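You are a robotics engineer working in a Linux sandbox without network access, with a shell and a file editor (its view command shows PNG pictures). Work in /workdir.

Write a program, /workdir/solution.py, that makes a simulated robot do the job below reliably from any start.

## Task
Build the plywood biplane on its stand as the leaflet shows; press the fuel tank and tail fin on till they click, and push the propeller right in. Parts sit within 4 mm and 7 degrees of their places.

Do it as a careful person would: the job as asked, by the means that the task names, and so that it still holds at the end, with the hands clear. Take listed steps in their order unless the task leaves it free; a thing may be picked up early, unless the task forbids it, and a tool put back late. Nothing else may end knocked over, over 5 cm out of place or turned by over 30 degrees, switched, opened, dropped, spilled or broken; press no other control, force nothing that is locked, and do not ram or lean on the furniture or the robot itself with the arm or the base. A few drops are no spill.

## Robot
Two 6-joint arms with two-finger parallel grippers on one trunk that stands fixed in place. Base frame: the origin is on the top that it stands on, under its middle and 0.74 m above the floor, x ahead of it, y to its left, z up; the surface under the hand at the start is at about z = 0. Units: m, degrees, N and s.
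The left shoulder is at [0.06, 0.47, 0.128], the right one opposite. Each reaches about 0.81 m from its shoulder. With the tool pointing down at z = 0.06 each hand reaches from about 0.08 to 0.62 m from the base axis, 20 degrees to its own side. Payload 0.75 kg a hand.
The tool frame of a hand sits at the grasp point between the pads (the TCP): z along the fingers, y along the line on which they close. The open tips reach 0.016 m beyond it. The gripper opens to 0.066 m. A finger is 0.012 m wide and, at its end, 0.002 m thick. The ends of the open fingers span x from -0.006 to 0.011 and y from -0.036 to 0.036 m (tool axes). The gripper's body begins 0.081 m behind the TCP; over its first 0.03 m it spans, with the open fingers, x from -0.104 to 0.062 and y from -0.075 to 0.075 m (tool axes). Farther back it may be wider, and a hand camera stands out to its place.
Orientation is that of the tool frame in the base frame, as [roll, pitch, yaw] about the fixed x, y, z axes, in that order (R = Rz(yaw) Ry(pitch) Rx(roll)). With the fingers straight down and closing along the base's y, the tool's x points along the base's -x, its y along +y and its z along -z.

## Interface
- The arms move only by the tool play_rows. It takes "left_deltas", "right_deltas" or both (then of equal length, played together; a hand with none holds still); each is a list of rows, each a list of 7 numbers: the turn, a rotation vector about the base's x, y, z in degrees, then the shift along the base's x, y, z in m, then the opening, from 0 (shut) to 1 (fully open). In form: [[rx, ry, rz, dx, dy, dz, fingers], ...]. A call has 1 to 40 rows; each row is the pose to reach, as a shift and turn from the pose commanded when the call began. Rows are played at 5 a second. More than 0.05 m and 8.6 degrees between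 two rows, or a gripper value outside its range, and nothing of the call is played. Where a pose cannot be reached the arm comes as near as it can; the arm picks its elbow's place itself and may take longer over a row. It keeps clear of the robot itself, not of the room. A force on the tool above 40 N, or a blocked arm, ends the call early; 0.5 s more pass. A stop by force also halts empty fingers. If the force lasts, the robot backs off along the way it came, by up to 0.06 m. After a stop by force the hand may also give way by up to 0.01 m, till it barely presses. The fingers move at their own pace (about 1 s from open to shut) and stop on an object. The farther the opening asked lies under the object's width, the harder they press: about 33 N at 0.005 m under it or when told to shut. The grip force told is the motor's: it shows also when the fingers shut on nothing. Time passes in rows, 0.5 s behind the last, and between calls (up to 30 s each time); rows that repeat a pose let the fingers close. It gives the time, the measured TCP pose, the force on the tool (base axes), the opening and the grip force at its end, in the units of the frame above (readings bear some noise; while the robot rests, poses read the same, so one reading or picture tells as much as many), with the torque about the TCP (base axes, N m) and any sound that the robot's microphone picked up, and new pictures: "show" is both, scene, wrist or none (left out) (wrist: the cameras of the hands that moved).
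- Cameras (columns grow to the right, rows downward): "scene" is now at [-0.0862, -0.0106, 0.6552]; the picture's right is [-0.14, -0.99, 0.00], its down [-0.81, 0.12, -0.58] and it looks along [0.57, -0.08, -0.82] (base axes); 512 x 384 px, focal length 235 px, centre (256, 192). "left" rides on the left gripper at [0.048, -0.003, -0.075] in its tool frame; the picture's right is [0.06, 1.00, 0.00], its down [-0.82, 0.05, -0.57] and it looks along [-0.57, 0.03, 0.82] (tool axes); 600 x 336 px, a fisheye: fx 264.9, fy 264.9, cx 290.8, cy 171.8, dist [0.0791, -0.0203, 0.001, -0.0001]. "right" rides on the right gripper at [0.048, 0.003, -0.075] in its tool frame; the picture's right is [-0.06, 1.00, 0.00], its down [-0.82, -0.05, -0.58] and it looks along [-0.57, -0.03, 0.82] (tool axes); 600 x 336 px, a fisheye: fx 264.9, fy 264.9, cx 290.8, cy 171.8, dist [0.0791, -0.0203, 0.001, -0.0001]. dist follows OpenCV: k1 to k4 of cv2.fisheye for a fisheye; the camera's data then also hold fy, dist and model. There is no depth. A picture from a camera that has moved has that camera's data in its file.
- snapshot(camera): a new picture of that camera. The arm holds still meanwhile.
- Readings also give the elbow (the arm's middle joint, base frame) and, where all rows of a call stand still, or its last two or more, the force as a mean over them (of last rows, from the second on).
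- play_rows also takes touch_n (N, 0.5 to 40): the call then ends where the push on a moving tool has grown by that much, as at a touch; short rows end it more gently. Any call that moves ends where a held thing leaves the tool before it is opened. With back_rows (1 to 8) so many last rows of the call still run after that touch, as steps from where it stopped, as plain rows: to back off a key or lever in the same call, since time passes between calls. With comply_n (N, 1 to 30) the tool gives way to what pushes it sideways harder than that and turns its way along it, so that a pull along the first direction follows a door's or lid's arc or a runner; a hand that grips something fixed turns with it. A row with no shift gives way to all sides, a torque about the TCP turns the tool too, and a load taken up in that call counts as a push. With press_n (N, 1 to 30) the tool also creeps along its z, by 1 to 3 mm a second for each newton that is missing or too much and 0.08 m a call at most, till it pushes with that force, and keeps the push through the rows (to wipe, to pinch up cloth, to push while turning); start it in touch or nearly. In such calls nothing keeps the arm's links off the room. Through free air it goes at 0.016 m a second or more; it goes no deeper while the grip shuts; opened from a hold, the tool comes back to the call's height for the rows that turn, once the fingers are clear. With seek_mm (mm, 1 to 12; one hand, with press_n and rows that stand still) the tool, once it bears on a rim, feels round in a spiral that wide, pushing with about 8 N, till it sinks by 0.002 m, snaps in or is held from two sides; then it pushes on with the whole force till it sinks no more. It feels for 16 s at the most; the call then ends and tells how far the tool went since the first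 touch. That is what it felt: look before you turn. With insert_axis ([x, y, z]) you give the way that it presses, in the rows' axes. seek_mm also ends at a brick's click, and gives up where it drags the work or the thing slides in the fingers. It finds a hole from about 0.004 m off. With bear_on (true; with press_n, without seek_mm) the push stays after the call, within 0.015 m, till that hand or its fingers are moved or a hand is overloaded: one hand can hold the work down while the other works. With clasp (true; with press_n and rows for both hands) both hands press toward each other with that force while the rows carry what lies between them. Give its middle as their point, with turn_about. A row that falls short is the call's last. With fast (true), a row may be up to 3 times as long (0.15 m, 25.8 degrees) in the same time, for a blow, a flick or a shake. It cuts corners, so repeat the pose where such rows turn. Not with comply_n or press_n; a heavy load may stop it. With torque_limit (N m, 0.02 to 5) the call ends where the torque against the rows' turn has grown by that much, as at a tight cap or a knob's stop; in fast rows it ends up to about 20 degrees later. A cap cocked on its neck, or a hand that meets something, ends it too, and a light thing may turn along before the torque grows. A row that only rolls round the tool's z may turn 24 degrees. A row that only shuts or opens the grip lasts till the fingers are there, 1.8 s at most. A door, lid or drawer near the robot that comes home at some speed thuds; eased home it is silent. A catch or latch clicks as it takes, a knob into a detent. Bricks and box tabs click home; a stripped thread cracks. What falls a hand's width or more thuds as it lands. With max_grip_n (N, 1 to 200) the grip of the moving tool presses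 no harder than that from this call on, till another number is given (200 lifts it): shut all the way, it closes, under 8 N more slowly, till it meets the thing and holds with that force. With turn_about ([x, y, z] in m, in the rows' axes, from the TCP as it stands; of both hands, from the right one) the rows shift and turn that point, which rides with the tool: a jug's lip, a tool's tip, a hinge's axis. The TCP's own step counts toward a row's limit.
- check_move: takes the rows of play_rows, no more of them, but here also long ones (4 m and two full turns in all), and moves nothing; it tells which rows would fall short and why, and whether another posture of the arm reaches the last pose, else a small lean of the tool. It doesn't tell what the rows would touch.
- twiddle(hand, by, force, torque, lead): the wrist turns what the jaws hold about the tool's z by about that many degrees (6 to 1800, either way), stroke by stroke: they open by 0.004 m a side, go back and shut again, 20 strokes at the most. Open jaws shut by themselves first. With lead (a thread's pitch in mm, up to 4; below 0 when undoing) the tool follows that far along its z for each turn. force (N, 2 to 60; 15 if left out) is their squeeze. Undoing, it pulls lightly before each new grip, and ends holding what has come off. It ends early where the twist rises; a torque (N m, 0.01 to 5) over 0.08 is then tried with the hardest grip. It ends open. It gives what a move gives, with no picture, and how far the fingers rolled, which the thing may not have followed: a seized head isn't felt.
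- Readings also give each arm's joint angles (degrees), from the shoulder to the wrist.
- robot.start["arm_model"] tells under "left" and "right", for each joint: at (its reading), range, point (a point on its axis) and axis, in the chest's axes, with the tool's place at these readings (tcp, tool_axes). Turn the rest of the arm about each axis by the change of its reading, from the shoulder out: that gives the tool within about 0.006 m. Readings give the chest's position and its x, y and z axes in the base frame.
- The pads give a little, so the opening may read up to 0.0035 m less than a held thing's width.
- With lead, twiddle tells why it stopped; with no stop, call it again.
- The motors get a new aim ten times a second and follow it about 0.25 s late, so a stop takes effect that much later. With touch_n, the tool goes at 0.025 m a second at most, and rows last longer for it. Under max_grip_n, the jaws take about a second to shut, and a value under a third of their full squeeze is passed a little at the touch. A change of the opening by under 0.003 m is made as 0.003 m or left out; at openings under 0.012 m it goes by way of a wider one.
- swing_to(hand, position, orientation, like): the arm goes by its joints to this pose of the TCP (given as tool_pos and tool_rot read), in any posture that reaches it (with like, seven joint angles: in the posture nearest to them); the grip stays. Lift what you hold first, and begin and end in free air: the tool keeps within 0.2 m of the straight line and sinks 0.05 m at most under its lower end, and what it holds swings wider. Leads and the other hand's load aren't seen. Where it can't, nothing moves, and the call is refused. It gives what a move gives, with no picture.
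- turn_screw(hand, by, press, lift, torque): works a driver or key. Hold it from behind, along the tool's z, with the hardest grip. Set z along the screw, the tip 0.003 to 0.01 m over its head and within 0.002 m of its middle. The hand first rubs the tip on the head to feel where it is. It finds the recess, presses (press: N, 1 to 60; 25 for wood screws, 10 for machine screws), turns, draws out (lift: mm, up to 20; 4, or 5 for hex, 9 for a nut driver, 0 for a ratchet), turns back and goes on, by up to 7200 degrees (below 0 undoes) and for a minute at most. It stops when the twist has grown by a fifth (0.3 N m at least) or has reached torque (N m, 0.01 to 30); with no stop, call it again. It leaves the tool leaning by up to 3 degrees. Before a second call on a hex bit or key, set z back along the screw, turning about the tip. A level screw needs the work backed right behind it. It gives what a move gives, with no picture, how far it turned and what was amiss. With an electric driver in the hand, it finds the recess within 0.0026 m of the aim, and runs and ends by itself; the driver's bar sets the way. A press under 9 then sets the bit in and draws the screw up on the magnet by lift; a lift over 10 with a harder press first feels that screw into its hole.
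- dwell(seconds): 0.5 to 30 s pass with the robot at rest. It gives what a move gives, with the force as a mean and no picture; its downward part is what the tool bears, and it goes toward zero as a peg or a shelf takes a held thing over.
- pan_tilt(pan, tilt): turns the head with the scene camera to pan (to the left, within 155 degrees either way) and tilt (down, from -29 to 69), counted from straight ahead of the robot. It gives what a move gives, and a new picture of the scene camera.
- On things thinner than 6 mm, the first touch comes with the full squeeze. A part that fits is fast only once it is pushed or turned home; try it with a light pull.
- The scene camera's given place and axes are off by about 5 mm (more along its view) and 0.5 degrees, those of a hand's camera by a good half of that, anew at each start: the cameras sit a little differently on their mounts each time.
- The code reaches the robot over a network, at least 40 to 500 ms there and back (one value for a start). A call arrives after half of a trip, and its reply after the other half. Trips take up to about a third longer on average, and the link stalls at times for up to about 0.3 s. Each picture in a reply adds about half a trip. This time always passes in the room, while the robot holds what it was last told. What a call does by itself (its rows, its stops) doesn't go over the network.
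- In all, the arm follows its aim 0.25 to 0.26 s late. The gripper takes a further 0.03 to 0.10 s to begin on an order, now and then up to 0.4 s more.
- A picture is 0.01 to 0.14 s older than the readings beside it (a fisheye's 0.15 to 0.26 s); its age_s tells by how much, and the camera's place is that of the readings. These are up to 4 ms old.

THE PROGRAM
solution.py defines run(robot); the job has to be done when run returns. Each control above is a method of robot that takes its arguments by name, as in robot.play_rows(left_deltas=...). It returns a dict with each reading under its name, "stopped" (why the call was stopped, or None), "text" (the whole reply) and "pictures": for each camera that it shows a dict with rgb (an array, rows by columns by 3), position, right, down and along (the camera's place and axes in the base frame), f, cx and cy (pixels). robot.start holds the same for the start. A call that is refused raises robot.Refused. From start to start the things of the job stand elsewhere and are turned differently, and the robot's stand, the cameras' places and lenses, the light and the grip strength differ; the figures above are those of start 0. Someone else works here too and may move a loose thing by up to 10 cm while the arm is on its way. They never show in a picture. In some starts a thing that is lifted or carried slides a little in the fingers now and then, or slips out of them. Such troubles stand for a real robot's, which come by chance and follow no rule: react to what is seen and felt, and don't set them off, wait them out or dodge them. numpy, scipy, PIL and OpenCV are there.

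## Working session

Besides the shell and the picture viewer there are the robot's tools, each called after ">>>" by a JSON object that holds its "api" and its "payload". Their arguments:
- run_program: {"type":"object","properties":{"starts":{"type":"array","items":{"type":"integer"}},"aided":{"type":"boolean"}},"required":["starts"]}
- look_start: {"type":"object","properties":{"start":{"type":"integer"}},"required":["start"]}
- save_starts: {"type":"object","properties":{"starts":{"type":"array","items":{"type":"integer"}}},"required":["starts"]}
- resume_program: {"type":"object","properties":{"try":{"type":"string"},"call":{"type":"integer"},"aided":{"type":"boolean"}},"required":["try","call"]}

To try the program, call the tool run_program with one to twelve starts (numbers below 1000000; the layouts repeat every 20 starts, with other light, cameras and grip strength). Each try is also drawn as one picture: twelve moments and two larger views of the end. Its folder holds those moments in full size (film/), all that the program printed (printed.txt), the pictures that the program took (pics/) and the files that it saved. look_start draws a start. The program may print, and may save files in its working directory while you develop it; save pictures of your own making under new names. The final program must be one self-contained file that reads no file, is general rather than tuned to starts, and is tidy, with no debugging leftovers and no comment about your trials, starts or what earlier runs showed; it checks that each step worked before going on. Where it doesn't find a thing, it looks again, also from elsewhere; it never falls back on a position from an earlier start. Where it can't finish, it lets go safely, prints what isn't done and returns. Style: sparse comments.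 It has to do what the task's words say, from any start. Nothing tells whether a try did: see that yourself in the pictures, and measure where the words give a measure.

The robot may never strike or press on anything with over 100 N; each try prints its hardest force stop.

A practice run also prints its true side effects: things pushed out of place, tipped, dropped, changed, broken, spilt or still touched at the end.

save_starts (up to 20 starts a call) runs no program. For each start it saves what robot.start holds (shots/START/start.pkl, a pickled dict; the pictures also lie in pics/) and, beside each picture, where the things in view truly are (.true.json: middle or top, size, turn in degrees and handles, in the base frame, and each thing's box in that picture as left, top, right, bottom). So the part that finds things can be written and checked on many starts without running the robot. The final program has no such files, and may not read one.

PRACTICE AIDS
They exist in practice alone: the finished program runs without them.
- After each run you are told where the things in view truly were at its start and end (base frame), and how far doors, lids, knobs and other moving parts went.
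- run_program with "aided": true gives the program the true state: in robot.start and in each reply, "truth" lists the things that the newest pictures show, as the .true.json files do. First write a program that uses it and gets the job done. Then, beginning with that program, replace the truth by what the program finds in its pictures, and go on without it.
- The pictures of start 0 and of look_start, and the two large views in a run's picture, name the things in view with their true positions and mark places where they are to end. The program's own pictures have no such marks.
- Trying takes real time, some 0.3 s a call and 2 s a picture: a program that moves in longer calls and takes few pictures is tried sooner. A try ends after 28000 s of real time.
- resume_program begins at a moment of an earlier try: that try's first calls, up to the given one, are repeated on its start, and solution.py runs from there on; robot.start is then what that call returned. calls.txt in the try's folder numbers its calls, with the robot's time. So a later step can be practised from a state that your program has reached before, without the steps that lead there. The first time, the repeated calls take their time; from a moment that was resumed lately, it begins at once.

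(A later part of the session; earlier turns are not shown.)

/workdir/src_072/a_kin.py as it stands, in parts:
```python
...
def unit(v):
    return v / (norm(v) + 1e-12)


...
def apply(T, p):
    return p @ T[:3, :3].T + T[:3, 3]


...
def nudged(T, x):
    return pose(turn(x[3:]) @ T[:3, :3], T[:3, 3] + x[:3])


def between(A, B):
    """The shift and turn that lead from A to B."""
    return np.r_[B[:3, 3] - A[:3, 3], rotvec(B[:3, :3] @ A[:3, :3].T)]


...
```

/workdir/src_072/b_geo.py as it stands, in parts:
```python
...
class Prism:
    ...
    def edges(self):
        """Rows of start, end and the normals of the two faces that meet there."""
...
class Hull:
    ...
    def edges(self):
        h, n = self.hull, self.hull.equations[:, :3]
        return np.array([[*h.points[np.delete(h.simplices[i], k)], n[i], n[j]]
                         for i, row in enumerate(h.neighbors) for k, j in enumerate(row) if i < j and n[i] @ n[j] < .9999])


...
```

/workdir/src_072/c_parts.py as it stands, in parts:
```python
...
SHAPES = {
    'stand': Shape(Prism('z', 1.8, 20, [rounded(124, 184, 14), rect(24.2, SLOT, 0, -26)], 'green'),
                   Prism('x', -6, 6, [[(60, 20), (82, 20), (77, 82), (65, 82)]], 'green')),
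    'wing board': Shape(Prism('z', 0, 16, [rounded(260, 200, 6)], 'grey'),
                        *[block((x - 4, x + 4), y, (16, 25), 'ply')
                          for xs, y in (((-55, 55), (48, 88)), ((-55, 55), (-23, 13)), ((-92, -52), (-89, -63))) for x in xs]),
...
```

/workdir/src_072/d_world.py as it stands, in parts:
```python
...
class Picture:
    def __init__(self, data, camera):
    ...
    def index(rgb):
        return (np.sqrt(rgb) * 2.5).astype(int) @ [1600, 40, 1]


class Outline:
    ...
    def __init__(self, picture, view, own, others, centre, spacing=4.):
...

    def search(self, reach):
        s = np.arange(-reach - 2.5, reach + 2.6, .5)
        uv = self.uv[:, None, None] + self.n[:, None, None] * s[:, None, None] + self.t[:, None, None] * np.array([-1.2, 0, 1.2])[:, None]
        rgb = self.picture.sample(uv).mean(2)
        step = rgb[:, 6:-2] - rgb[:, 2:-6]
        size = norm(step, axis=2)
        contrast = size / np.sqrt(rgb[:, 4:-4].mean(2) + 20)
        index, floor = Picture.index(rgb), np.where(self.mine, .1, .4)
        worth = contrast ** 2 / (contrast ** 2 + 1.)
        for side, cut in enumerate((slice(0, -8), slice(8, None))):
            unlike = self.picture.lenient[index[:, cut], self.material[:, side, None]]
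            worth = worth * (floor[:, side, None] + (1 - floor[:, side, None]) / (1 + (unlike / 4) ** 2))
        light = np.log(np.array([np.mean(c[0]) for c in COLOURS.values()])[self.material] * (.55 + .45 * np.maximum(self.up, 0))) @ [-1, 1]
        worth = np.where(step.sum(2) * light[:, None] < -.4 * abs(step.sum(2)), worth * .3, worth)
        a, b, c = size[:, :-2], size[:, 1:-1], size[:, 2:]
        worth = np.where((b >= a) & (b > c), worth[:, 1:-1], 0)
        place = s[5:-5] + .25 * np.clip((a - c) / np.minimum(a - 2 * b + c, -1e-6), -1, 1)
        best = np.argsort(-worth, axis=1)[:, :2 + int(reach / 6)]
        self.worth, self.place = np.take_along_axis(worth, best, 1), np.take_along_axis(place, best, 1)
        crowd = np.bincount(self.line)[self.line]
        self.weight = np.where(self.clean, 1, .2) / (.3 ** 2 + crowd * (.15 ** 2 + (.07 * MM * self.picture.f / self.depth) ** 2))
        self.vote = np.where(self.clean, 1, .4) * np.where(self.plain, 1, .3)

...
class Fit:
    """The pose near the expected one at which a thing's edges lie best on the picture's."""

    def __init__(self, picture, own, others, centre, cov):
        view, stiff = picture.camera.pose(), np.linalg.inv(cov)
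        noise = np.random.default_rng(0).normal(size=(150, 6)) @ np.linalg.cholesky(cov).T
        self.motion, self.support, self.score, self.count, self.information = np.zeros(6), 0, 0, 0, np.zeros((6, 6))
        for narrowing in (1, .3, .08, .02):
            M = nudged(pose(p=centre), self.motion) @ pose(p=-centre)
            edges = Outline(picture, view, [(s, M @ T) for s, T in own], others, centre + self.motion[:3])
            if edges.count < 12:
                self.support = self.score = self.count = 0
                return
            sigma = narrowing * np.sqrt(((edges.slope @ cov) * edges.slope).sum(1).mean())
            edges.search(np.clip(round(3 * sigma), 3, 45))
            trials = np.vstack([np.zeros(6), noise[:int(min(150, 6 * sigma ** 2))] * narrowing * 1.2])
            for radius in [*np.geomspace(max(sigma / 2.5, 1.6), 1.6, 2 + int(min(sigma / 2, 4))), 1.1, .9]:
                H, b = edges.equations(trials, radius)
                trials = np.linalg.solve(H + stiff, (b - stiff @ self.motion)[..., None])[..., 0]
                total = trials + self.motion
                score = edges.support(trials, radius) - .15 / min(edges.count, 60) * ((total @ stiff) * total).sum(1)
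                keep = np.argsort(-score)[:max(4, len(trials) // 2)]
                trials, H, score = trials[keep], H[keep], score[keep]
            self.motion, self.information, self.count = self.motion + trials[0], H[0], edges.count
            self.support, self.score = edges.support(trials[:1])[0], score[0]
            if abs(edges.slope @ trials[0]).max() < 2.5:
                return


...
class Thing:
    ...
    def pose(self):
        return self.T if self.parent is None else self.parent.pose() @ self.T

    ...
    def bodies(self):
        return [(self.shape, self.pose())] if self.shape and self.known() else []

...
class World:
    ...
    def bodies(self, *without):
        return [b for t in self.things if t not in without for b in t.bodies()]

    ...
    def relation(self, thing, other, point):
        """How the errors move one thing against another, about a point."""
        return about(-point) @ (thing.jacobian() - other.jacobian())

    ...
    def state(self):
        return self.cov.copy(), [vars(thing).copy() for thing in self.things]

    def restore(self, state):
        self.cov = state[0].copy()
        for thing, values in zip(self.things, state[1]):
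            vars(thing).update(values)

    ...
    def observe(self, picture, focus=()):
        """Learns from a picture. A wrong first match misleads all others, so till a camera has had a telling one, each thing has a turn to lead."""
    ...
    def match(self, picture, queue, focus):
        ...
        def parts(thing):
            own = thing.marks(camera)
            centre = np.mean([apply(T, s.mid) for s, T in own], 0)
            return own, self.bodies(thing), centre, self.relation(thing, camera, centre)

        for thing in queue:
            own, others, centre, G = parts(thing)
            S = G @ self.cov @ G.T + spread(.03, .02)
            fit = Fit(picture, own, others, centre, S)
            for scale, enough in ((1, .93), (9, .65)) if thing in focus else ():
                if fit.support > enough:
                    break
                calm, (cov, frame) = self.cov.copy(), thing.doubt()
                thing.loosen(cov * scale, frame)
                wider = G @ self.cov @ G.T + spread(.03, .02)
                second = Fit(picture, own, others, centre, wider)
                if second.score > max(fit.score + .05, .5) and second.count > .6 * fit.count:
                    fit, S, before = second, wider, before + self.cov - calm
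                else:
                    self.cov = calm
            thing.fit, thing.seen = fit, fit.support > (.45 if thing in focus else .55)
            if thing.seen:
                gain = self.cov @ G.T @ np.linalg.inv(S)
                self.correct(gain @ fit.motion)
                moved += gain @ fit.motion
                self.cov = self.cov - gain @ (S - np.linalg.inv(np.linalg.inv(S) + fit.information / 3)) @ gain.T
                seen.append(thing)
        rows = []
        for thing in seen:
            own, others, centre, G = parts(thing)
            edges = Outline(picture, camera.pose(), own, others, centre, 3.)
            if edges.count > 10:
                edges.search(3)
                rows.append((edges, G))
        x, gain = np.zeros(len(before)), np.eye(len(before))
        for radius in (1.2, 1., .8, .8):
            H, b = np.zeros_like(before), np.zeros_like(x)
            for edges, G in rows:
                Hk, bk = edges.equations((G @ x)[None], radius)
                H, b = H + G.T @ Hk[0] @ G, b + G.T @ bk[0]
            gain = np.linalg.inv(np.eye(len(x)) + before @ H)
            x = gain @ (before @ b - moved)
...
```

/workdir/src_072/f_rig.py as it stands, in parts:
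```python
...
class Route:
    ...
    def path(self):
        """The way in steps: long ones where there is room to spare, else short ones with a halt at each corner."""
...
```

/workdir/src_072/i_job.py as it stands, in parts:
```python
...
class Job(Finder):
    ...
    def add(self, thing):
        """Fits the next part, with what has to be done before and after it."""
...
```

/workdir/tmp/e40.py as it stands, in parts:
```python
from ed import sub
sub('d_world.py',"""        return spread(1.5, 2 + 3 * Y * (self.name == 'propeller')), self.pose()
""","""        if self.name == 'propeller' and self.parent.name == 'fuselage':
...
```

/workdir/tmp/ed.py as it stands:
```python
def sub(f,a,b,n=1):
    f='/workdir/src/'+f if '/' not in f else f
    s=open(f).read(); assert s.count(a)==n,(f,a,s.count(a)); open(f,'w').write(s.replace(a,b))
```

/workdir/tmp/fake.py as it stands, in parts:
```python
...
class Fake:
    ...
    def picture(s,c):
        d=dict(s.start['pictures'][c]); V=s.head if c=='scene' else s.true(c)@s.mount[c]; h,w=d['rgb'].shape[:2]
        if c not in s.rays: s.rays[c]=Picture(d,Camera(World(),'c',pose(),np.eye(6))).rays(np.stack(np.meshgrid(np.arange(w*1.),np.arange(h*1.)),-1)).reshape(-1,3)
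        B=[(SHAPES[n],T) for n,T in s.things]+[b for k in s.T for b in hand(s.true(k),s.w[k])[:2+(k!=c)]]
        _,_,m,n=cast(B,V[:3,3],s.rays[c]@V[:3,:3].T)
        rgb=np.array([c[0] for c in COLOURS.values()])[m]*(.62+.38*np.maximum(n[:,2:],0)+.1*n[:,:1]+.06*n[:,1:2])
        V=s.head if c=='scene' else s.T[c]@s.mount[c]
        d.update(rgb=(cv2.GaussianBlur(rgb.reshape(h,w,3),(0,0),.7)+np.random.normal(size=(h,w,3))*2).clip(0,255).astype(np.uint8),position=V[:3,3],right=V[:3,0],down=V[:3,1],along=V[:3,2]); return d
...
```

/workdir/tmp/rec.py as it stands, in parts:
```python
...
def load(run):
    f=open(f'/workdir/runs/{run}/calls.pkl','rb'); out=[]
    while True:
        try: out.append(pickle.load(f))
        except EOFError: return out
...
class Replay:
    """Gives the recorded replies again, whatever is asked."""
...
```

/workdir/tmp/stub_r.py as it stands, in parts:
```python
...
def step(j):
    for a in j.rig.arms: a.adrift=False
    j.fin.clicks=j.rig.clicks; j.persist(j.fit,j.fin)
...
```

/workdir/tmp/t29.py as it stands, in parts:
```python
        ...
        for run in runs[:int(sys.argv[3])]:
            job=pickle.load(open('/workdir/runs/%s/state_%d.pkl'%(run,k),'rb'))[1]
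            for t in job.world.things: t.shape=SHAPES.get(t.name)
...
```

```bash
cd /workdir; sed -n 1,400p src/h_find.py
```

```text
from g_plan import *
# ---------------------------------------------------------------- finding things

STEPS = ['undercarriage', 'lower wing', 'fuselage', 'strut', 'strut', 'upper wing', 'tank', 'tailplane', 'fin', 'propeller']
HEAD_POSES = [(0, 55), (12, 62), (-25, 50), (25, 50)]
HIGH_POINTS, NEAR = np.array([(.24, .34, .26), (.24, .08, .26), (.18, .22, .26), (.3, .2, .26)]), .42
SIGHT = unit(np.array([-.36, 0, .93]))
ANY_WAY = [unit(np.array(v, float)) for v in itertools.product((-1, 0, 1), repeat=3) if any(v)]


def holder(name, x, y, z, yaw=0):
    return name, pose(rz(yaw * DEG), np.array([x, y, z]) * MM)


HOLDERS = {'wing board': [holder('upper wing', 0, 68, 25), holder('lower wing', 0, -5, 25), holder('tailplane', -72, -76, 25)],
           'fuselage board': [holder('strut', 16.5, -46, 4), holder('strut', 54.5, -46, 4), holder('propeller', 90.5, -30, 33, 90),
                              holder('fuselage', -15.4, 52, 16, -90), holder('undercarriage', -66, -48, 4)]}


def upright(up):
    return rx(np.pi) if up @ Z < -.99 else turn(unit(np.cross(up, Z)) * np.arccos(min(up @ Z, 1)))


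@functools.cache
def rests(name):
    """The ways up, in its own axes, in which a part can lie on a level top."""
    shape = SHAPES[name]
    points = np.random.default_rng(0).uniform(shape.lo, shape.hi, (4000, 3))
    middle = points[np.min([piece.distance(points) for piece in shape.pieces], 0) < 0].mean(0)
    hull, found = ConvexHull(shape.corners), []
    normals, heights = hull.equations[:, :3], -hull.equations @ np.r_[middle, 1]
    for k in np.argsort(heights):
        rise = heights - heights[k] * (normals @ normals[k])
        if rise.min() > -1e-5 and (rise > .012 * MM)[normals @ normals[k] < .9999].all() and all(-normals[k] @ up < .9 for up in found):
            found.append(-normals[k])
    return found


class Search:
    """Where a picture differs from what is known, and how a missing thing would explain that."""

    def __init__(self, picture, world):
        self.picture, self.world, self.cargo = picture, world, []
        self.cost = np.minimum(picture.table[Picture.index(picture.image)], 7).astype(np.float32)
        self.update()

    def laden(self, name, T):
        return [(SHAPES[name], T)] + [(shape, T @ B) for shape, B in self.cargo]

    def update(self):
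        self.view, self.known = self.picture.camera.pose(), self.world.bodies() + FEET
        (w, h), eye = self.picture.size, self.view[:3, 3]
        uv = np.stack(np.meshgrid(np.arange(1., w + 1, 3), np.arange(1., h + 1, 3)), -1)
        rays = self.picture.rays(uv).reshape(-1, 3) @ self.view[:3, :3].T
        far, body, material, _ = cast(self.known, eye, rays)
        self.ground = (eye + rays * far[:, None]).reshape(*uv.shape[:2], 3)
        valid = ((self.ground[..., :2] > self.world.mat[0]) & (self.ground[..., :2] < self.world.mat[1])).all(-1) & self.picture.within(uv, 0)
        low = np.array([s.hi[2] < .1 and s not in (*FINGERS, PALM) for s, _ in self.known] + [True])[body]
        valid &= (norm(self.ground, axis=-1) > .06) & (low & (far < max(1.83 * eye[2], NEAR))).reshape(valid.shape)

        def full(mask):
            return np.kron(mask.reshape(valid.shape).astype(np.uint8), np.ones((3, 3), np.uint8))[:h, :w]

        usual = np.full((h, w), 7, np.float32)
        for m in np.unique(material):
            usual = np.where(cv2.dilate(full(material == m), np.ones((5, 5))), np.minimum(usual, self.cost[..., m]), usual)
        self.evidence = usual[..., None] - self.cost - .7
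        # On a grey board a white thing shows by its edges alone.
        light, size = np.log(self.picture.image.mean(2) + 8), 5 if self.picture.lens is None else 15
        board = cv2.erode(full(material == GREY), np.ones((5 + size // 3,) * 2))
        busy = (abs(cv2.GaussianBlur(light, (0, 0), .8) - cv2.GaussianBlur(light, (0, 0), 1.8)) > .014) * board
        busy = cv2.morphologyEx(busy, cv2.MORPH_CLOSE, cv2.getStructuringElement(cv2.MORPH_ELLIPSE, (size, size)))
        bright = light > cv2.GaussianBlur(light * board, (0, 0), 3 * size) / (cv2.GaussianBlur(board * 1., (0, 0), 3 * size) + 1e-6) + .13
        self.evidence[..., WHITE] = np.where(board, cv2.erode(busy, np.ones((2, 2))) * (2.7 + 3 * bright) - 1, self.evidence[..., WHITE])
        self.evidence *= full(valid)[..., None]

    def blobs(self, shape):
        main = [m for m in shape.materials if MATERIALS[m] not in ('dark', 'edge')]
        worth = (self.evidence[..., shape.materials].max(-1) > 1.5).astype(np.uint8)
        count, labels, boxes, middles = cv2.connectedComponentsWithStats(cv2.morphologyEx(worth, cv2.MORPH_CLOSE, np.ones((3, 3))))
        strength = np.maximum(self.evidence[..., main].max(-1).ravel() - 1.5, 0)
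        total, mass = np.bincount(labels.ravel(), strength > 0, count), np.bincount(labels.ravel(), strength, count)
        found = []
        for k in np.argsort(-mass[1:])[:12] + 1:
            u, v = middles[k].astype(int) // 3
            point = self.ground[v, u]
            share = total[k] * (norm(point - self.view[:3, 3]) / self.picture.f) ** 2 / shape.area
            if share > .03 and point[0] < .55 and point[2] < .15:
                found.append((abs(np.log(share / .5)) - np.log(mass[k] / total[k]), point, boxes[k, :4]))
        return [f[1:] for f in sorted(found, key=lambda f: f[0])[:4]]

    def guesses(self, name, point, box, ups):
        """Slides the thing's silhouettes over one blob."""
        shape, eye, half = SHAPES[name], self.view[:3, 3], 14 if name in PARTS else 22
        ahead = unit(point - eye)
        right = unit(np.cross(ahead, self.view[:3, 1]))
        axes = np.array([right, np.cross(ahead, right), ahead])
        pitch = shape.radius / half / (norm(point - eye) - .02)
        reach = half + int(min(max(box[2:]) / 2 / self.picture.f / pitch, 50)) + 3

        def fan(n):
            d = np.stack([*np.meshgrid(*[np.arange(-n, n + 1) * pitch] * 2), np.ones((2 * n + 1,) * 2)], -1) @ axes
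            return d / norm(d, axis=-1, keepdims=True)

        wide, narrow = fan(reach), fan(half).reshape(-1, 3)
        uv = self.picture.project(wide @ self.view[:3, :3]).astype(np.float32)
        blur = max(pitch * self.picture.f * .4, .3)
        maps = {m: cv2.remap(cv2.GaussianBlur(self.evidence[..., m], (0, 0), blur), uv[..., 0], uv[..., 1], cv2.INTER_LINEAR)
                for s, _ in self.laden(name, pose()) for m in s.materials}
        found = []
        for up in ups:
            for yaw in np.arange(0, 360, 20 if shape.radius < .04 else 10):
                R = rz(yaw * DEG) @ upright(up)
                height = shape.mid @ R[2] + (point[2] - (shape.corners @ R[2]).min() if name in PARTS else 0)

                def placed(d):
                    return pose(R, eye + d * (height - eye[2]) / min(d[2], -.05) - R @ shape.mid)

                _, body, material, _ = cast(self.laden(name, placed(ahead)), eye, narrow, floor=False)
                material = np.where(body >= 0, material, -1).reshape(2 * half + 1, -1)
                score = sum(cv2.matchTemplate(maps[m], (material == m).astype(np.float32), cv2.TM_CCORR) for m in maps)
                v, u = np.unravel_index(score.argmax(), score.shape)
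                found.append((score[v, u] * (pitch * self.picture.f) ** 2, placed(wide[v + half, u + half])))
        return found

    def agreement(self, name, T, rays=3000):
        """The evidence under the thing's silhouette, in all and on average, and how much of it is in view."""
        own = self.laden(name, T)
        uv = self.picture.project(apply(inv(self.view) @ T, SHAPES[name].skin))
        lo, hi = np.maximum(uv.min(0), 0), np.minimum(uv.max(0), self.picture.size - 1)
        step = max(1, np.sqrt(np.prod(np.maximum(hi - lo, 0)) / rays))
        grid = np.stack(np.meshgrid(np.arange(lo[0], hi[0], step), np.arange(lo[1], hi[1], step)), -1).reshape(-1, 2).round()
        _, body, material, _ = cast(own + self.known, self.view[:3, 3], self.picture.rays(grid) @ self.view[:3, :3].T)
        mine = (body >= 0) & (body < len(own))
        u, v = grid[mine].astype(int).T
        evidence = self.evidence[v, u, material[mine]].sum()
        return evidence * step ** 2, evidence / max(len(u), 1), self.picture.within(uv, 0).mean()

    def candidates(self, name, ups, hunches=()):
        shape, tried, results = SHAPES[name], [], []
        guesses = [g for point, box in self.blobs(shape) for g in self.guesses(name, point, box, ups)]
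        guesses = sorted(guesses + [(self.agreement(name, T, 500)[0] * 1.3, T) for T in hunches], key=lambda g: -g[0])
        for score, T in guesses[:150]:
            corners = np.vstack([apply(B, s.corners) for s, B in self.laden(name, T)])
            if score <= max(.4 * guesses[0][0], 0) or len(tried) >= (10 if max([0] + [r[0] for r in results]) > .8 else 30):
                break
            if any(norm(corners[::2, None] - other, axis=2).min(1).max() < min(.3 * shape.radius, .025) for other in tried):
                continue
            tried.append(corners)
            free = np.array([1, 1, 1] if name in PARTS else [.02, .02, 1])
            for k in (1, .4):
                centre = apply(T, shape.mid)
                cov = spread(free[[2, 2, 0]] * shape.radius * 70 * k, free * min(.3 / shape.radius + 2, 13) * k)
                ray = unit(centre - self.view[:3, 3])
                cov[:3, :3] += np.outer(ray, ray) * (.012 * k * free[0]) ** 2
                fit = Fit(self.picture, self.laden(name, T), self.known, centre, cov)
                T = nudged(pose(p=centre), fit.motion) @ pose(p=-centre) @ T
                if fit.support < .25:
                    break
            results.append((fit.support, *self.agreement(name, T), T, fit))
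        return results


class Finder:
    """Keeps track of the things of the job."""

    def __init__(self, rig):
        self.rig, self.world, self.head_poses = rig, rig.world, HEAD_POSES
        self.furniture = {name: self.missing(name) for name in ('stand', *HOLDERS)}
        self.stand, self.leaflet, self.parts = self.furniture['stand'], self.missing('leaflet'), [self.missing(name) for name in STEPS]
        self.find_furniture(Picture(rig.robot.start['pictures']['scene'], rig.head))

    def missing(self, name):
        thing = Thing(self.world, name, pose(), spread(1, 1))
        thing.found, thing.sided = False, True
        return thing

    def right_way_up(self, thing, T):
        """Of the poses that look alike, the one with the top up or, as after tipping off a board, outward."""
        outward = min((T[:3, 3] - self.furniture[name].centre() for name in HOLDERS), key=norm) * [1, 1, 0]
        T = max((T @ alike for alike in PARTS[thing.name].alike), key=lambda T: T[:3, 2] @ (Z + .3 * unit(outward)))
        thing.sided = T[2, 2] > .5
        return T

    def identify(self, thing, search, ups, hunches=(), least=.55):
        """Takes the best fitting of the search's candidates for the thing, if one is good enough."""
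        search.cargo = [(p.shape, inv(thing.pose()) @ p.pose()) for p in self.parts if p.found and p.on(thing)]
        if not thing.T[:3, 3].any():
            search.cargo = [(SHAPES[name], T) for name, T in HOLDERS.get(thing.name, [])[:3]]
        found = [c for c in search.candidates(thing.name, ups, hunches)
                 if c[0] > least and c[2] > .3 and c[3] > .6 and -.015 < apply(c[4], thing.shape.corners)[:, 2].min() < .15
                 and (search.picture.lens is None or norm(c[4][:3, 3] - search.view[:3, 3]) < NEAR)]
        if not found:
            return False
        *_, T, fit = max(found, key=lambda c: c[0] ** 2 * c[1])
        if thing in self.parts:
            thing.reset(self.right_way_up(thing, T), spread(30, 20))
        else:
            thing.reset(T, spread(np.array([30, 30, .1]), np.array([.1, .1, 10])))
        thing.found = thing.seen = True
        G = self.world.relation(thing, search.picture.camera, thing.centre())
        self.world.constrain(G, np.zeros(6), np.linalg.inv(fit.information / 4 + np.linalg.inv(spread(15, 10))))
        search.update()
        return True

    def fill(self, board):
        """Supposes that the parts which are still missing are in the board's holders."""
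        supposed = []
        for name, T in HOLDERS.get(board.name, []):
            thing = next((p for p in self.parts if p.name == name and not p.found), None)
            if thing and gap([(thing.shape, board.pose() @ T)], [b for p in self.parts for b in p.bodies()], MM) >= MM:
                thing.reset(T, spread(np.array([1, 1, .4]), np.array([.5, .5, .8])), board)
                thing.found = True
                supposed.append(thing)
        return supposed

    def backing(self, base):
        """How well the last picture bore out a thing and what is on it."""
        fits = [t.fit for t in [base] + self.parts if t.fit and (t is base or t.on(base))]
        return sum(fit.support * fit.count for fit in fits) / max(sum(fit.count for fit in fits), 1)

    def find_furniture(self, picture):
        self.find_leaflet(picture)
        self.stand.seen &= self.backing(self.stand) > .62
        lost = [t for t in self.furniture.values() if not t.seen]
        before = [(t.found, t.T) for t in lost]
        for thing in lost:
            thing.found = False
        search = Search(picture, self.world) if lost else None
        for thing, (found, T) in zip(lost, before):
            if not self.identify(thing, search, [Z], [T] * found, .55 if picture.lens is None else .75):
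                thing.found = found
            elif not found and self.fill(thing):
                search.update()

    def find_leaflet(self, picture):
        """The leaflet stands at the far side, often against the light, and shows by its edges alone."""
        doubt, others = spread(np.array([20, 35, .1]), np.array([.02, .02, 5])), self.world.bodies(self.leaflet) + FEET
        shape, guesses = leaflet(0), [pose(rz(-np.pi / 2), (x, y, 0)) for x in (.5, .55, .6, .65) for y in (-.2, -.1, 0, .1, .2)]
        fits = [(Fit(picture, [(shape, T)], others, T[:3, 3], doubt), T) for T in guesses]
        fit, T = max(fits, key=lambda f: (f[0].support - .3) * f[0].count)
        if fit.support > .6 and (fit.support - .3) * fit.count > 45:
            self.leaflet.T, self.leaflet.found = nudged(T, fit.motion), True

    def overviews(self, points):
        """Pictures of the table from the head, unless that has made nothing out, and then from the free hands high up."""
        rig = self.rig
        self.clear_view()
        for pan, tilt in self.head_poses:
            yield rig.look_round(pan, tilt)
        if not any(t.found for t in self.furniture.values()):
            self.head_poses = []
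        for point, arm in itertools.product(points, [arm for arm in rig.arms if not arm.held]):
            rig.park(rig.other(arm))
            rig.travel(arm, pose(DOWN, point * [1, np.sign(SHOULDER[arm.side][1]), 1]))
            rig.fingers(arm, WIDEST)
            yield rig.look(arm)

    def survey(self):
        rig = self.rig
        for arm in rig.arms:
            if not arm.looks:
                rig.calibrate(arm)
        for picture in self.overviews(HIGH_POINTS):
            self.find_furniture(picture)
            if all(t.found for t in (*self.furniture.values(), self.leaflet)):
                break
        # The wall on the left leaves a margin beside the boards.
        rig.wall = max([rig.wall] + [apply(T, s.corners)[:, 1].max() + .13 for name in HOLDERS for s, T in self.furniture[name].bodies()])
        self.world.mat[:, 1] = rig.wall - 1.2, rig.wall - .02
        for name in ('fuselage board', 'wing board', 'stand'):
            board = self.furniture[name]
            if not board.found:
                raise Trouble('the %s is not to be seen' % name)
            held = [p for p in self.parts if p.parent is board]
            self.inspect(board, *held, distance=.25)
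            if not board.seen or board.fit.support < .55:
                self.look_over()
                self.inspect(board, *held, distance=.25)
            for part in held:
                part.found = part.seen
        for part in self.parts:
            if not part.found:
                self.search(part)

    def clear_view(self):
        for arm in self.rig.arms:
            self.rig.park(arm)

    def viewpoint(self, points, distance, arms, visited, thing, side):
        """An arm, and a pose from which its camera has a good view of the points."""
        rig, options, centre = self.rig, [], points.mean(0)
        for arm in arms:
            eye = arm.camera.T[:3, 3]
            for yaw, lean in itertools.product(range(0, 360, 15), (0, 15, 30, 45)):
                R = rz(yaw * DEG) @ DOWN @ ry(-lean * DEG)
                T = pose(R, centre - R @ (eye + SIGHT * distance))
                cost = strain(arm, [T]) * .7 + abs(lean - 15) / 40 + norm(ik(arm.side, T) - arm.q) * .3 + 4 * (R @ SIGHT) @ side
                options.append((cost + sum(3 * np.exp(-(norm(apply(T, eye) - v) / distance * 1.5) ** 2) for v in visited), arm, T))
        best, others = (np.inf, None, None), self.world.bodies(thing, *rig.arms)
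        for cost, arm, T in sorted(options, key=lambda o: o[0]):
            if cost >= best[0]:
                break
            eye = apply(T, arm.camera.T[:3, 3])
            far = norm(points - eye, axis=1)
            cost += 4 * (cast(others, eye, (points - eye) / far[:, None])[0] < far - 3 * MM).mean()
            if cost < best[0] and rig.room(arm, ik(arm.side, T), others + (thing.bodies() if thing else []), .021, WIDEST) > .02:
                best = cost, arm, T
        if best[1] is None and distance > .26:
            raise Trouble('no place to look from')
        return best[1:] if best[1] else self.viewpoint(points, distance + .04, arms, visited, thing, side)

    def go_and_see(self, points, distance, visited, thing=None, side=0 * Z):
        rig = self.rig
        arm, T = self.viewpoint(points, distance, [a for a in rig.arms if not a.held], visited, thing, side)
        rig.park(rig.other(arm))
        rig.travel(arm, T)
        rig.fingers(arm, WIDEST)
        visited.append(arm.camera.pose()[:3, 3])
        return arm

    def inspect(self, thing, *others, distance=.17, visited=None, side=0 * Z):
        """Looks closely at a thing where it is thought to be, if possible from the given side."""
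        arm = self.go_and_see(apply(thing.pose(), thing.shape.skin[::5]), distance, [] if visited is None else visited, thing, side)
        return self.rig.look(arm, thing, *others)

    def rest(self, thing):
        """A loose part touches what is under it."""
        points = apply(thing.pose(), thing.shape.corners)
        under = [b for t in self.furniture.values() for b in t.bodies()]
        height = np.min([points[:, 2]] + [s.pieces[0].distance(apply(inv(T), points)) for s, T in under], 0)
        if abs(height.min()) < 8 * MM:
            G = about(-points[height.argmin()])[2:3] @ thing.jacobian()
            self.world.constrain(G, -height.min(keepdims=True), np.eye(1) * (.7 * MM) ** 2)
            up = max((thing.pose()[:3, :3] @ up for up in rests(thing.name)), key=lambda up: up[2])
            if up[2] > np.cos(10 * DEG) and gap(thing.bodies(), self.world.bodies(thing), 3 * MM) > 2 * MM:
                self.world.constrain(thing.jacobian()[3:5], np.cross(up, Z)[:2], np.eye(2) * (.7 * DEG) ** 2)

    def recognise(self, thing, picture, visited):
        """Searches a close picture for a part, and confirms it from another side."""
        search = Search(picture, self.world)
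        if not (self.identify(thing, search, rests(thing.name), least=.7) or self.identify(thing, search, ANY_WAY, least=.5)):
            return False
        self.rest(thing)
        for _ in range(3):
            picture = self.inspect(thing, distance=.11 + thing.shape.radius, visited=visited)
            if thing.seen and thing.fit.support > .65:
                self.rest(thing)
                return True
            thing.found = False
            if not self.identify(thing, Search(picture, self.world), rests(thing.name) + ANY_WAY, [thing.pose()], .5):
                break
        thing.found = False
        return False

    def look_over(self):
        for picture in self.overviews([] if self.head_poses else HIGH_POINTS[:2]):
            self.find_furniture(picture)
            if all(t.seen for t in self.furniture.values()):
                break

    def locate(self, thing):
        """Looks for a part where it was, then there again if what it lay on has been moved, then all over."""
        for _ in range(thing.found * (1 + (thing.parent is not None))):
            self.inspect(thing)
            if thing.seen:
                return
            if thing.parent is not None:
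                self.look_over()
        self.search(thing)

    def search(self, thing):
        """Finds a part: where the head sees something of its colour, or else by going over the table."""
        last, visited = thing.centre() if thing.T[:3, 3].any() else self.furniture['wing board'].centre(), []
        thing.found = False
        for pan, tilt in self.head_poses[:2]:
            self.clear_view()
            picture = self.rig.look_round(pan, tilt)
            self.find_furniture(picture)
            for point, _ in Search(picture, self.world).blobs(thing.shape)[:3]:
                if self.search_at(thing, point, visited):
                    return
        for point in sorted(np.array(list(itertools.product((.12, .27, .42), np.arange(-.52, .5, .165), [0]))), key=lambda p: norm(p - last)):
            if self.search_at(thing, point, visited):
                return
        raise Trouble('the %s is not to be found' % thing.name)

    def search_at(self, thing, point, visited):
        try:
            arm = self.go_and_see(np.array([point + .01 * Z]), .21, visited)
            return self.recognise(thing, self.rig.look(arm), visited)
        except Trouble:
            thing.found = False
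            return False
```

```bash
cd /workdir/tmp; export OMP_NUM_THREADS=1; python3 - <<'EOF'
from ed import sub
sub('d_world.py','''    def search(self, reach):
        s = np''','''    def search(self, reach, sunlit=False):
        """In a patch of sunlight, things may be twice as bright as the mat suggests, and outshine paler ones."""
        s = np''')
sub('d_world.py','''        index, floor = Picture.index(rgb), np.where(self.mine, .1, .4)
''','''        index, floor = Picture.index(np.array([rgb, rgb / 2][:1 + sunlit])), np.where(self.mine, .1, .4)
''')
sub('d_world.py','''self.picture.lenient[index[:, cut], self.material[:, side, None]]
''','''self.picture.lenient[index[..., cut], self.material[:, side, None]].min(0)
''')
sub('d_world.py','''        worth = np.where(step.sum(2) * light[:, None] < -.4 * abs(step.sum(2)), worth * .3, worth)
''','''        if not sunlit:
            worth = np.where(step.sum(2) * light[:, None] < -.4 * abs(step.sum(2)), worth * .3, worth)
''')
sub('d_world.py','''    def __init__(self, picture, own, others, centre, cov):
        view, stiff = picture.camera.pose(), np.linalg.inv(cov)
''','''    def __init__(self, picture, own, others, centre, cov, sunlit=False):
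        view, stiff, self.sunlit = picture.camera.pose(), np.linalg.inv(cov), sunlit
''')
sub('d_world.py','''            edges.search(np.clip(round(3 * sigma), 3, 45))
''','''            edges.search(np.clip(round(3 * sigma), 3, 45), sunlit)
''')
sub('d_world.py','''            return own, self.bodies(thing), centre, self.relation(thing, camera, centre)

''','''            return own, self.bodies(thing), centre, self.relation(thing, camera, centre)

        def fitted(thing, *arguments):
            fit = Fit(picture, *arguments)
            if fit.support < .65 and thing in focus and thing.parent is not None:
                bright = Fit(picture, *arguments, sunlit=True)
                return bright if bright.score > max(fit.score + .2, .65) else fit
            return fit

''')
sub('d_world.py','''            fit = Fit(picture, own, others, centre, S)
''','''            fit = fitted(thing, own, others, centre, S)
''')
sub('d_world.py','''                second = Fit(picture, own, others, centre, wider)
''','''                second = fitted(thing, own, others, centre, wider)
''')
sub('d_world.py','''                edges.search(3)
''','''                edges.search(3, thing.fit.sunlit)
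''')
EOF
cd ..; cat > tmp/t94.py <<'EOF'
import sys,os,glob; sys.path[:0]=['/workdir/src','/workdir/tmp']
from i_job import *
import pickle, d_world
S=pickle.load(open('/workdir/tmp/glare.pkl','rb')); 
I=Fit.__init__; L=[]
def init(s,pic,own,*a,**k):
    I(s,pic,own,*a,**k)
    if own[0][0] in (SHAPES['upper wing'],SHAPES['fuselage']): L.append('%s%s%.2f'%('uf'[own[0][0] is SHAPES['fuselage']],'*'*s.sunlit,s.score))
Fit.__init__=init
for n in S:
    job,data,camera,focus=pickle.loads(S[n]); L.clear()
    for t in job.world.things: t.shape=SHAPES.get(t.name,t.shape)
    pic=Picture(data,camera); job.world.observe(pic,focus)
    print(n,' '.join('%s %.2f%s'%(t.name,t.fit.support,'*'*t.fit.sunlit) for t in focus if t.fit),'|',*L)
EOF
python3 tmp/t94.py
```

```text
256 upper wing 0.87* stand 0.99 | u0.54 u*0.87 u0.54 u*0.87
258 upper wing 0.91* stand 0.97 | u0.59 u*0.90 u0.59 u*0.91
266 upper wing 0.83* stand 0.88 fuselage 0.96* | u0.50 u*0.82 u0.50 u*0.83 f0.62 f*0.94
268 upper wing 0.81* stand 0.77 fuselage 0.66 | u0.45 u*0.80 u0.45 u*0.81 f0.65 f0.65
270 upper wing 0.82* stand 0.87 fuselage 0.65 | u0.45 u*0.81 u0.45 u*0.81 f0.65 f0.65
272 upper wing 0.83* stand 0.88 fuselage 0.96* | u0.43 u*0.82 u0.43 u*0.82 f0.62 f*0.96
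279 upper wing 0.87* stand 0.87 fuselage 0.98* | u0.08 u*0.25 u0.45 u*0.85 f0.61 f*0.97
286 upper wing 0.85* stand 0.82 fuselage 0.96* | u0.39 u*0.84 u0.39 u*0.84 f0.59 f*0.95
298 upper wing 0.05 | u0.04 u0.06 u0.04 f0.94
319 upper wing 0.82* stand 0.76 fuselage 0.96* | u0.40 u*0.81 u0.40 u*0.81 f0.59 f*0.95
355 upper wing 0.66* stand 0.00 fuselage 0.93* | u0.29 u*0.64 u0.30 u*0.65 f0.48 f*0.93
369 upper wing 0.72* stand 0.00 fuselage 0.97* | u0.04 u*0.12 u0.32 u*0.70 f0.61 f*0.97
381 upper wing 0.15 | u0.13 u0.14 u0.37
```

```bash
cd /workdir; export OMP_NUM_THREADS=1; cat > tmp/t95.py <<'EOF'
import sys,os,glob; sys.path[:0]=['/workdir/src','/workdir/tmp']
from i_job import *
import i_job, d_world
from rec import *
rng=np.random.default_rng(1)
i_job.print=lambda *a:None
O=World.observe; I=Fit.__init__; OFF=[False]
def init(s,*a,sunlit=False):
    if sunlit and OFF[0]: s.score=0; return
    I(s,*a,sunlit=sunlit)
Fit.__init__=init
stat=dict(n=0,used=0,tests=0,old=0,new=0,only=0)
def observe(s,picture,focus=()):
    F=[t for t in focus if t.parent is not None and t.name in PARTS]
    if not F: return O(s,picture,focus)
    st=s.state(); stat['n']+=1
    O(s,picture,focus); used=[t for t in F if t.fit and t.fit.sunlit]; new={t:(t.pose().copy(),t.fit and t.fit.support) for t in F}
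    if used:
        stat['used']+=1; s.restore(st); OFF[0]=True; O(s,picture,focus); OFF[0]=False
        for t in used: print(run,R.n,'used',t.name,'old %.2f new %.2f'%(t.fit.support,new[t][1]),(between(t.pose(),new[t][0])*[1e3,1e3,1e3,57,57,57]).round(1),flush=True)
    else: pass
    end=s.state()
    if stat['n']%2==0:
        t=F[0]; d=np.r_[unit(rng.normal(size=3))*rng.uniform(.012,.04),rng.normal(size=3)*12*DEG]; out=[]
        for OFF[0] in (True,False):
            s.restore(st); t.T=inv(t.parent.pose())@nudged(t.pose(),d); O(s,picture,focus)
            wrong=norm(apply(t.pose(),t.shape.corners)-apply(new[t][0],t.shape.corners),axis=1).max()>.005
            out.append((t.seen and wrong,t.fit.support if t.fit else 0,t.fit and t.fit.count))
        stat['tests']+=1; stat['old']+=int(out[0][0]); stat['new']+=int(out[1][0])
        if out[1][0] and (not out[0][0] or out[1][1]>.65>out[0][1]): stat['only']+=1; print(run,R.n,'FALSE',t.name,out,flush=True)
    s.restore(end)
World.observe=observe
for run in sys.argv[1:]:
  for k in (0,3,6):
    R=Replay(run); R.n,job=pickle.load(open('/workdir/runs/%s/state_%d.pkl'%(run,k),'rb')); job.rig.robot=R
    for t in job.world.things: t.shape=SHAPES.get(t.name,t.shape)
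    try:
        for thing in job.parts[k:k+3+(k==6)]: job.add(thing)
    except BaseException as e: print(run,k,repr(e)[:60])
  print(run,stat,flush=True)
EOF
(timeout 420 python3 tmp/t95.py 068_start440 068_start441 068_start442 > tmp/a.log 2>&1 &) ; timeout 420 python3 tmp/t95.py 068_start444 068_start445 068_start446 > tmp/b.log 2>&1; sleep 3; cat tmp/a.log tmp/b.log | cut -c1-170
```

```text
068_start440 114 used undercarriage old 0.63 new 0.85 [-0.5 -0.1  0.  -0.3  0.9 -0.1]
068_start440 227 used upper wing old 0.58 new 0.88 [-0.  0.  0.  0.  0. -0.]
068_start440 229 used upper wing old 0.62 new 0.88 [-0.  0.  0.  0.  0. -0.]
068_start440 6 End('call 262 play_rows')
068_start440 {'n': 67, 'used': 3, 'tests': 33, 'old': 3, 'new': 2, 'only': 0}
068_start441 87 used undercarriage old 0.60 new 0.86 [-0.5 -0.1 -0.5 -1.1  0.7  0.2]
068_start441 228 used upper wing old 0.63 new 0.84 [-0.  0.  0.  0.  0.  0.]
068_start441 230 used upper wing old 0.63 new 0.84 [ 0. -0. -0. -0.  0. -0.]
068_start441 6 End('call 259 pan_tilt')
068_start441 {'n': 139, 'used': 6, 'tests': 69, 'old': 7, 'new': 6, 'only': 0}
068_start442 6 End('call 227 snapshot')
068_start442 {'n': 202, 'used': 6, 'tests': 101, 'old': 11, 'new': 10, 'only': 0}
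068_start444 6 End('call 246 play_rows')
068_start444 {'n': 70, 'used': 0, 'tests': 35, 'old': 5, 'new': 5, 'only': 0}
068_start445 88 used undercarriage old 0.59 new 0.68 [ 1.2 -0.6 -4.2  1.5  1.4 -0.3]
068_start445 177 used strut old 0.69 new 0.85 [ 0.5  0.2 -2.  -2.8  1.3 -0.7]
068_start445 197 used upper wing old 0.64 new 0.85 [ 0.  0. -0. -0. -0. -0.]
068_start445 6 End('call 227 snapshot')
068_start445 {'n': 138, 'used': 3, 'tests': 69, 'old': 8, 'new': 8, 'only': 0}
068_start446 248 used upper wing old 0.64 new 0.85 [-0.  0.  0.  0. -0.  0.]
068_start446 250 used upper wing old 0.64 new 0.90 [-0.  0.  0.  0.  0.  0.]
068_start446 276 FALSE upper wing [(np.False_, np.float64(0.8711381500592353), np.int64(173)), (np.True_, np.float64(0.8028326167457388), np.int64(194))]
068_start446 6 End('call 279 snapshot')
068_start446 {'n': 207, 'used': 5, 'tests': 103, 'old': 13, 'new': 14, 'only': 1}
```

```bash
cd /workdir/tmp; export OMP_NUM_THREADS=1; python3 - <<'EOF'
from ed import sub
sub('d_world.py','''        def fitted(thing, *arguments):
            fit = Fit(picture, *arguments)
            if fit.support < .65 and thing in focus and thing.parent is not None:
                bright = Fit(picture, *arguments, sunlit=True)
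                return bright if bright.score > max(fit.score + .2, .65) else fit
            return fit

''','')
sub('d_world.py','''            fit = fitted(thing, own, others, centre, S)
            for scale, enough in ((1, .93), (9, .65)) if thing in focus else ():
''','''            fit = Fit(picture, own, others, centre, S)
            retries = [(1, .93, False), (9, .65, False)] + [(0, .62, True), (1, .62, True)] * (thing.parent is not None)
            for scale, enough, sunlit in retries * (thing in focus):
''')
sub('d_world.py','''                second = fitted(thing, own, others, centre, wider)
                if second.score > max(fit.score + .05, .5) and second.count > .6 * fit.count:
''','''                second = Fit(picture, own, others, centre, wider, sunlit)
                if second.score > max(fit.score + .05, .5) + .12 * sunlit and second.count > .6 * fit.count:
''')
EOF
cd ..; python3 tmp/t94.py; sed -i 's/def init(s,\*a,sunlit=False):/def init(s,p,o,ot,c,cov,sunlit=False):\n    a=(p,o,ot,c,cov)/' tmp/t95.py; (timeout 420 python3 tmp/t95.py 068_start440 068_start441 068_start447 > tmp/a.log 2>&1 &) ; timeout 420 python3 tmp/t95.py 068_start448 068_start445 068_start446 > tmp/b.log 2>&1; sleep 3; cat tmp/a.log tmp/b.log | grep -v End | cut -c1-170; diff src_072/d_world.py src/d_world.py
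```

```text
256 upper wing 0.87* stand 0.99 | u0.54 u0.54 u0.54 u*0.87
258 upper wing 0.91* stand 0.97 | u0.59 u0.59 u0.59 u*0.90
266 upper wing 0.83* stand 0.88 fuselage 0.64 | u0.50 u0.50 u0.50 u*0.82 f0.62 f0.63 f0.63
268 upper wing 0.81* stand 0.77 fuselage 0.66 | u0.45 u0.45 u0.45 u*0.80 f0.65 f0.65
270 upper wing 0.82* stand 0.87 fuselage 0.65 | u0.45 u0.45 u0.44 u*0.81 f0.65 f0.65
272 upper wing 0.83* stand 0.88 fuselage 0.63 | u0.43 u0.43 u0.43 u*0.82 f0.62 f0.63 f0.63
279 upper wing 0.87* stand 0.87 fuselage 0.98* | u0.08 u0.45 u0.47 u*0.25 u*0.85 f0.61 f0.61 f0.61 f*0.97
286 upper wing 0.85* stand 0.82 fuselage 0.96* | u0.39 u0.39 u0.39 u*0.84 f0.59 f0.60 f0.60 f*0.95
298 upper wing 0.05 | u0.04 u0.06 u0.04 f0.94
319 upper wing 0.82* stand 0.76 fuselage 0.96* | u0.40 u0.40 u0.39 u*0.81 f0.59 f0.59 f0.59 f*0.95
355 upper wing 0.66* stand 0.00 fuselage 0.93* | u0.29 u0.30 u0.30 u*0.64 f0.48 f0.48 f0.48 f*0.93
369 upper wing 0.72* stand 0.00 fuselage 0.97* | u0.04 u0.32 u0.34 u*0.12 u*0.70 f0.61 f0.61 f0.61 f*0.97
381 upper wing 0.15 | u0.13 u0.14 u0.37
068_start440 162 FALSE fuselage [(np.True_, np.float64(0.610139475124876), np.int64(218)), (np.True_, np.float64(0.825185432997659), np.int64(219))]
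068_start440 227 used upper wing old 0.58 new 0.88 [-0.  0.  0.  0.  0. -0.]
068_start440 229 used upper wing old 0.62 new 0.88 [-0.  0.  0.  0.  0. -0.]
068_start440 {'n': 67, 'used': 2, 'tests': 33, 'old': 3, 'new': 2, 'only': 1}
068_start441 87 used undercarriage old 0.60 new 0.89 [-0.4 -0.3 -0.9 -1.9  0.3  0.5]
068_start441 {'n': 139, 'used': 3, 'tests': 69, 'old': 7, 'new': 5, 'only': 1}
068_start447 6 KeyError('left')
068_start447 {'n': 213, 'used': 3, 'tests': 106, 'old': 8, 'new': 6, 'only': 1}
068_start448 117 used undercarriage old 0.31 new 0.67 [-0.   0.   0.1 -0.4 -0.1 -0.1]
068_start448 6 KeyError('left')
068_start448 {'n': 69, 'used': 1, 'tests': 34, 'old': 3, 'new': 3, 'only': 0}
068_start445 {'n': 137, 'used': 1, 'tests': 68, 'old': 6, 'new': 6, 'only': 0}
068_start446 {'n': 206, 'used': 1, 'tests': 103, 'old': 7, 'new': 7, 'only': 0}
117c117,118
<     def search(self, reach):
---
>     def search(self, reach, sunlit=False):
>         """In a patch of sunlight, things may be twice as bright as the mat suggests, and outshine paler ones."""
124c125
<         index, floor = Picture.index(rgb), np.where(self.mine, .1, .4)
---
>         index, floor = Picture.index(np.array([rgb, rgb / 2][:1 + sunlit])), np.where(self.mine, .1, .4)
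127c128
<             unlike = self.picture.lenient[index[:, cut], self.material[:, side, None]]
---
>             unlike = self.picture.lenient[index[..., cut], self.material[:, side, None]].min(0)
130c131,132
<         worth = np.where(step.sum(2) * light[:, None] < -.4 * abs(step.sum(2)), worth * .3, worth)
---
>         if not sunlit:
>             worth = np.where(step.sum(2) * light[:, None] < -.4 * abs(step.sum(2)), worth * .3, worth)
159,160c161,162
<     def __init__(self, picture, own, others, centre, cov):
<         view, stiff = picture.camera.pose(), np.linalg.inv(cov)
---
>     def __init__(self, picture, own, others, centre, cov, sunlit=False):
>         view, stiff, self.sunlit = picture.camera.pose(), np.linalg.inv(cov), sunlit
170c172
<             edges.search(np.clip(round(3 * sigma), 3, 45))
---
>             edges.search(np.clip(round(3 * sigma), 3, 45), sunlit)
350c352,353
<             for scale, enough in ((1, .93), (9, .65)) if thing in focus else ():
---
>             retries = [(1, .93, False), (9, .65, False)] + [(0, .62, True), (1, .62, True)] * (thing.parent is not None)
>             for scale, enough, sunlit in retries * (thing in focus):
356,357c359,360
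<                 second = Fit(picture, own, others, centre, wider)
<                 if second.score > max(fit.score + .05, .5) and second.count > .6 * fit.count:
---
>                 second = Fit(picture, own, others, centre, wider, sunlit)
>                 if second.score > max(fit.score + .05, .5) + .12 * sunlit and second.count > .6 * fit.count:
373c376
<                 edges.search(3)
---
>                 edges.search(3, thing.fit.sunlit)
```

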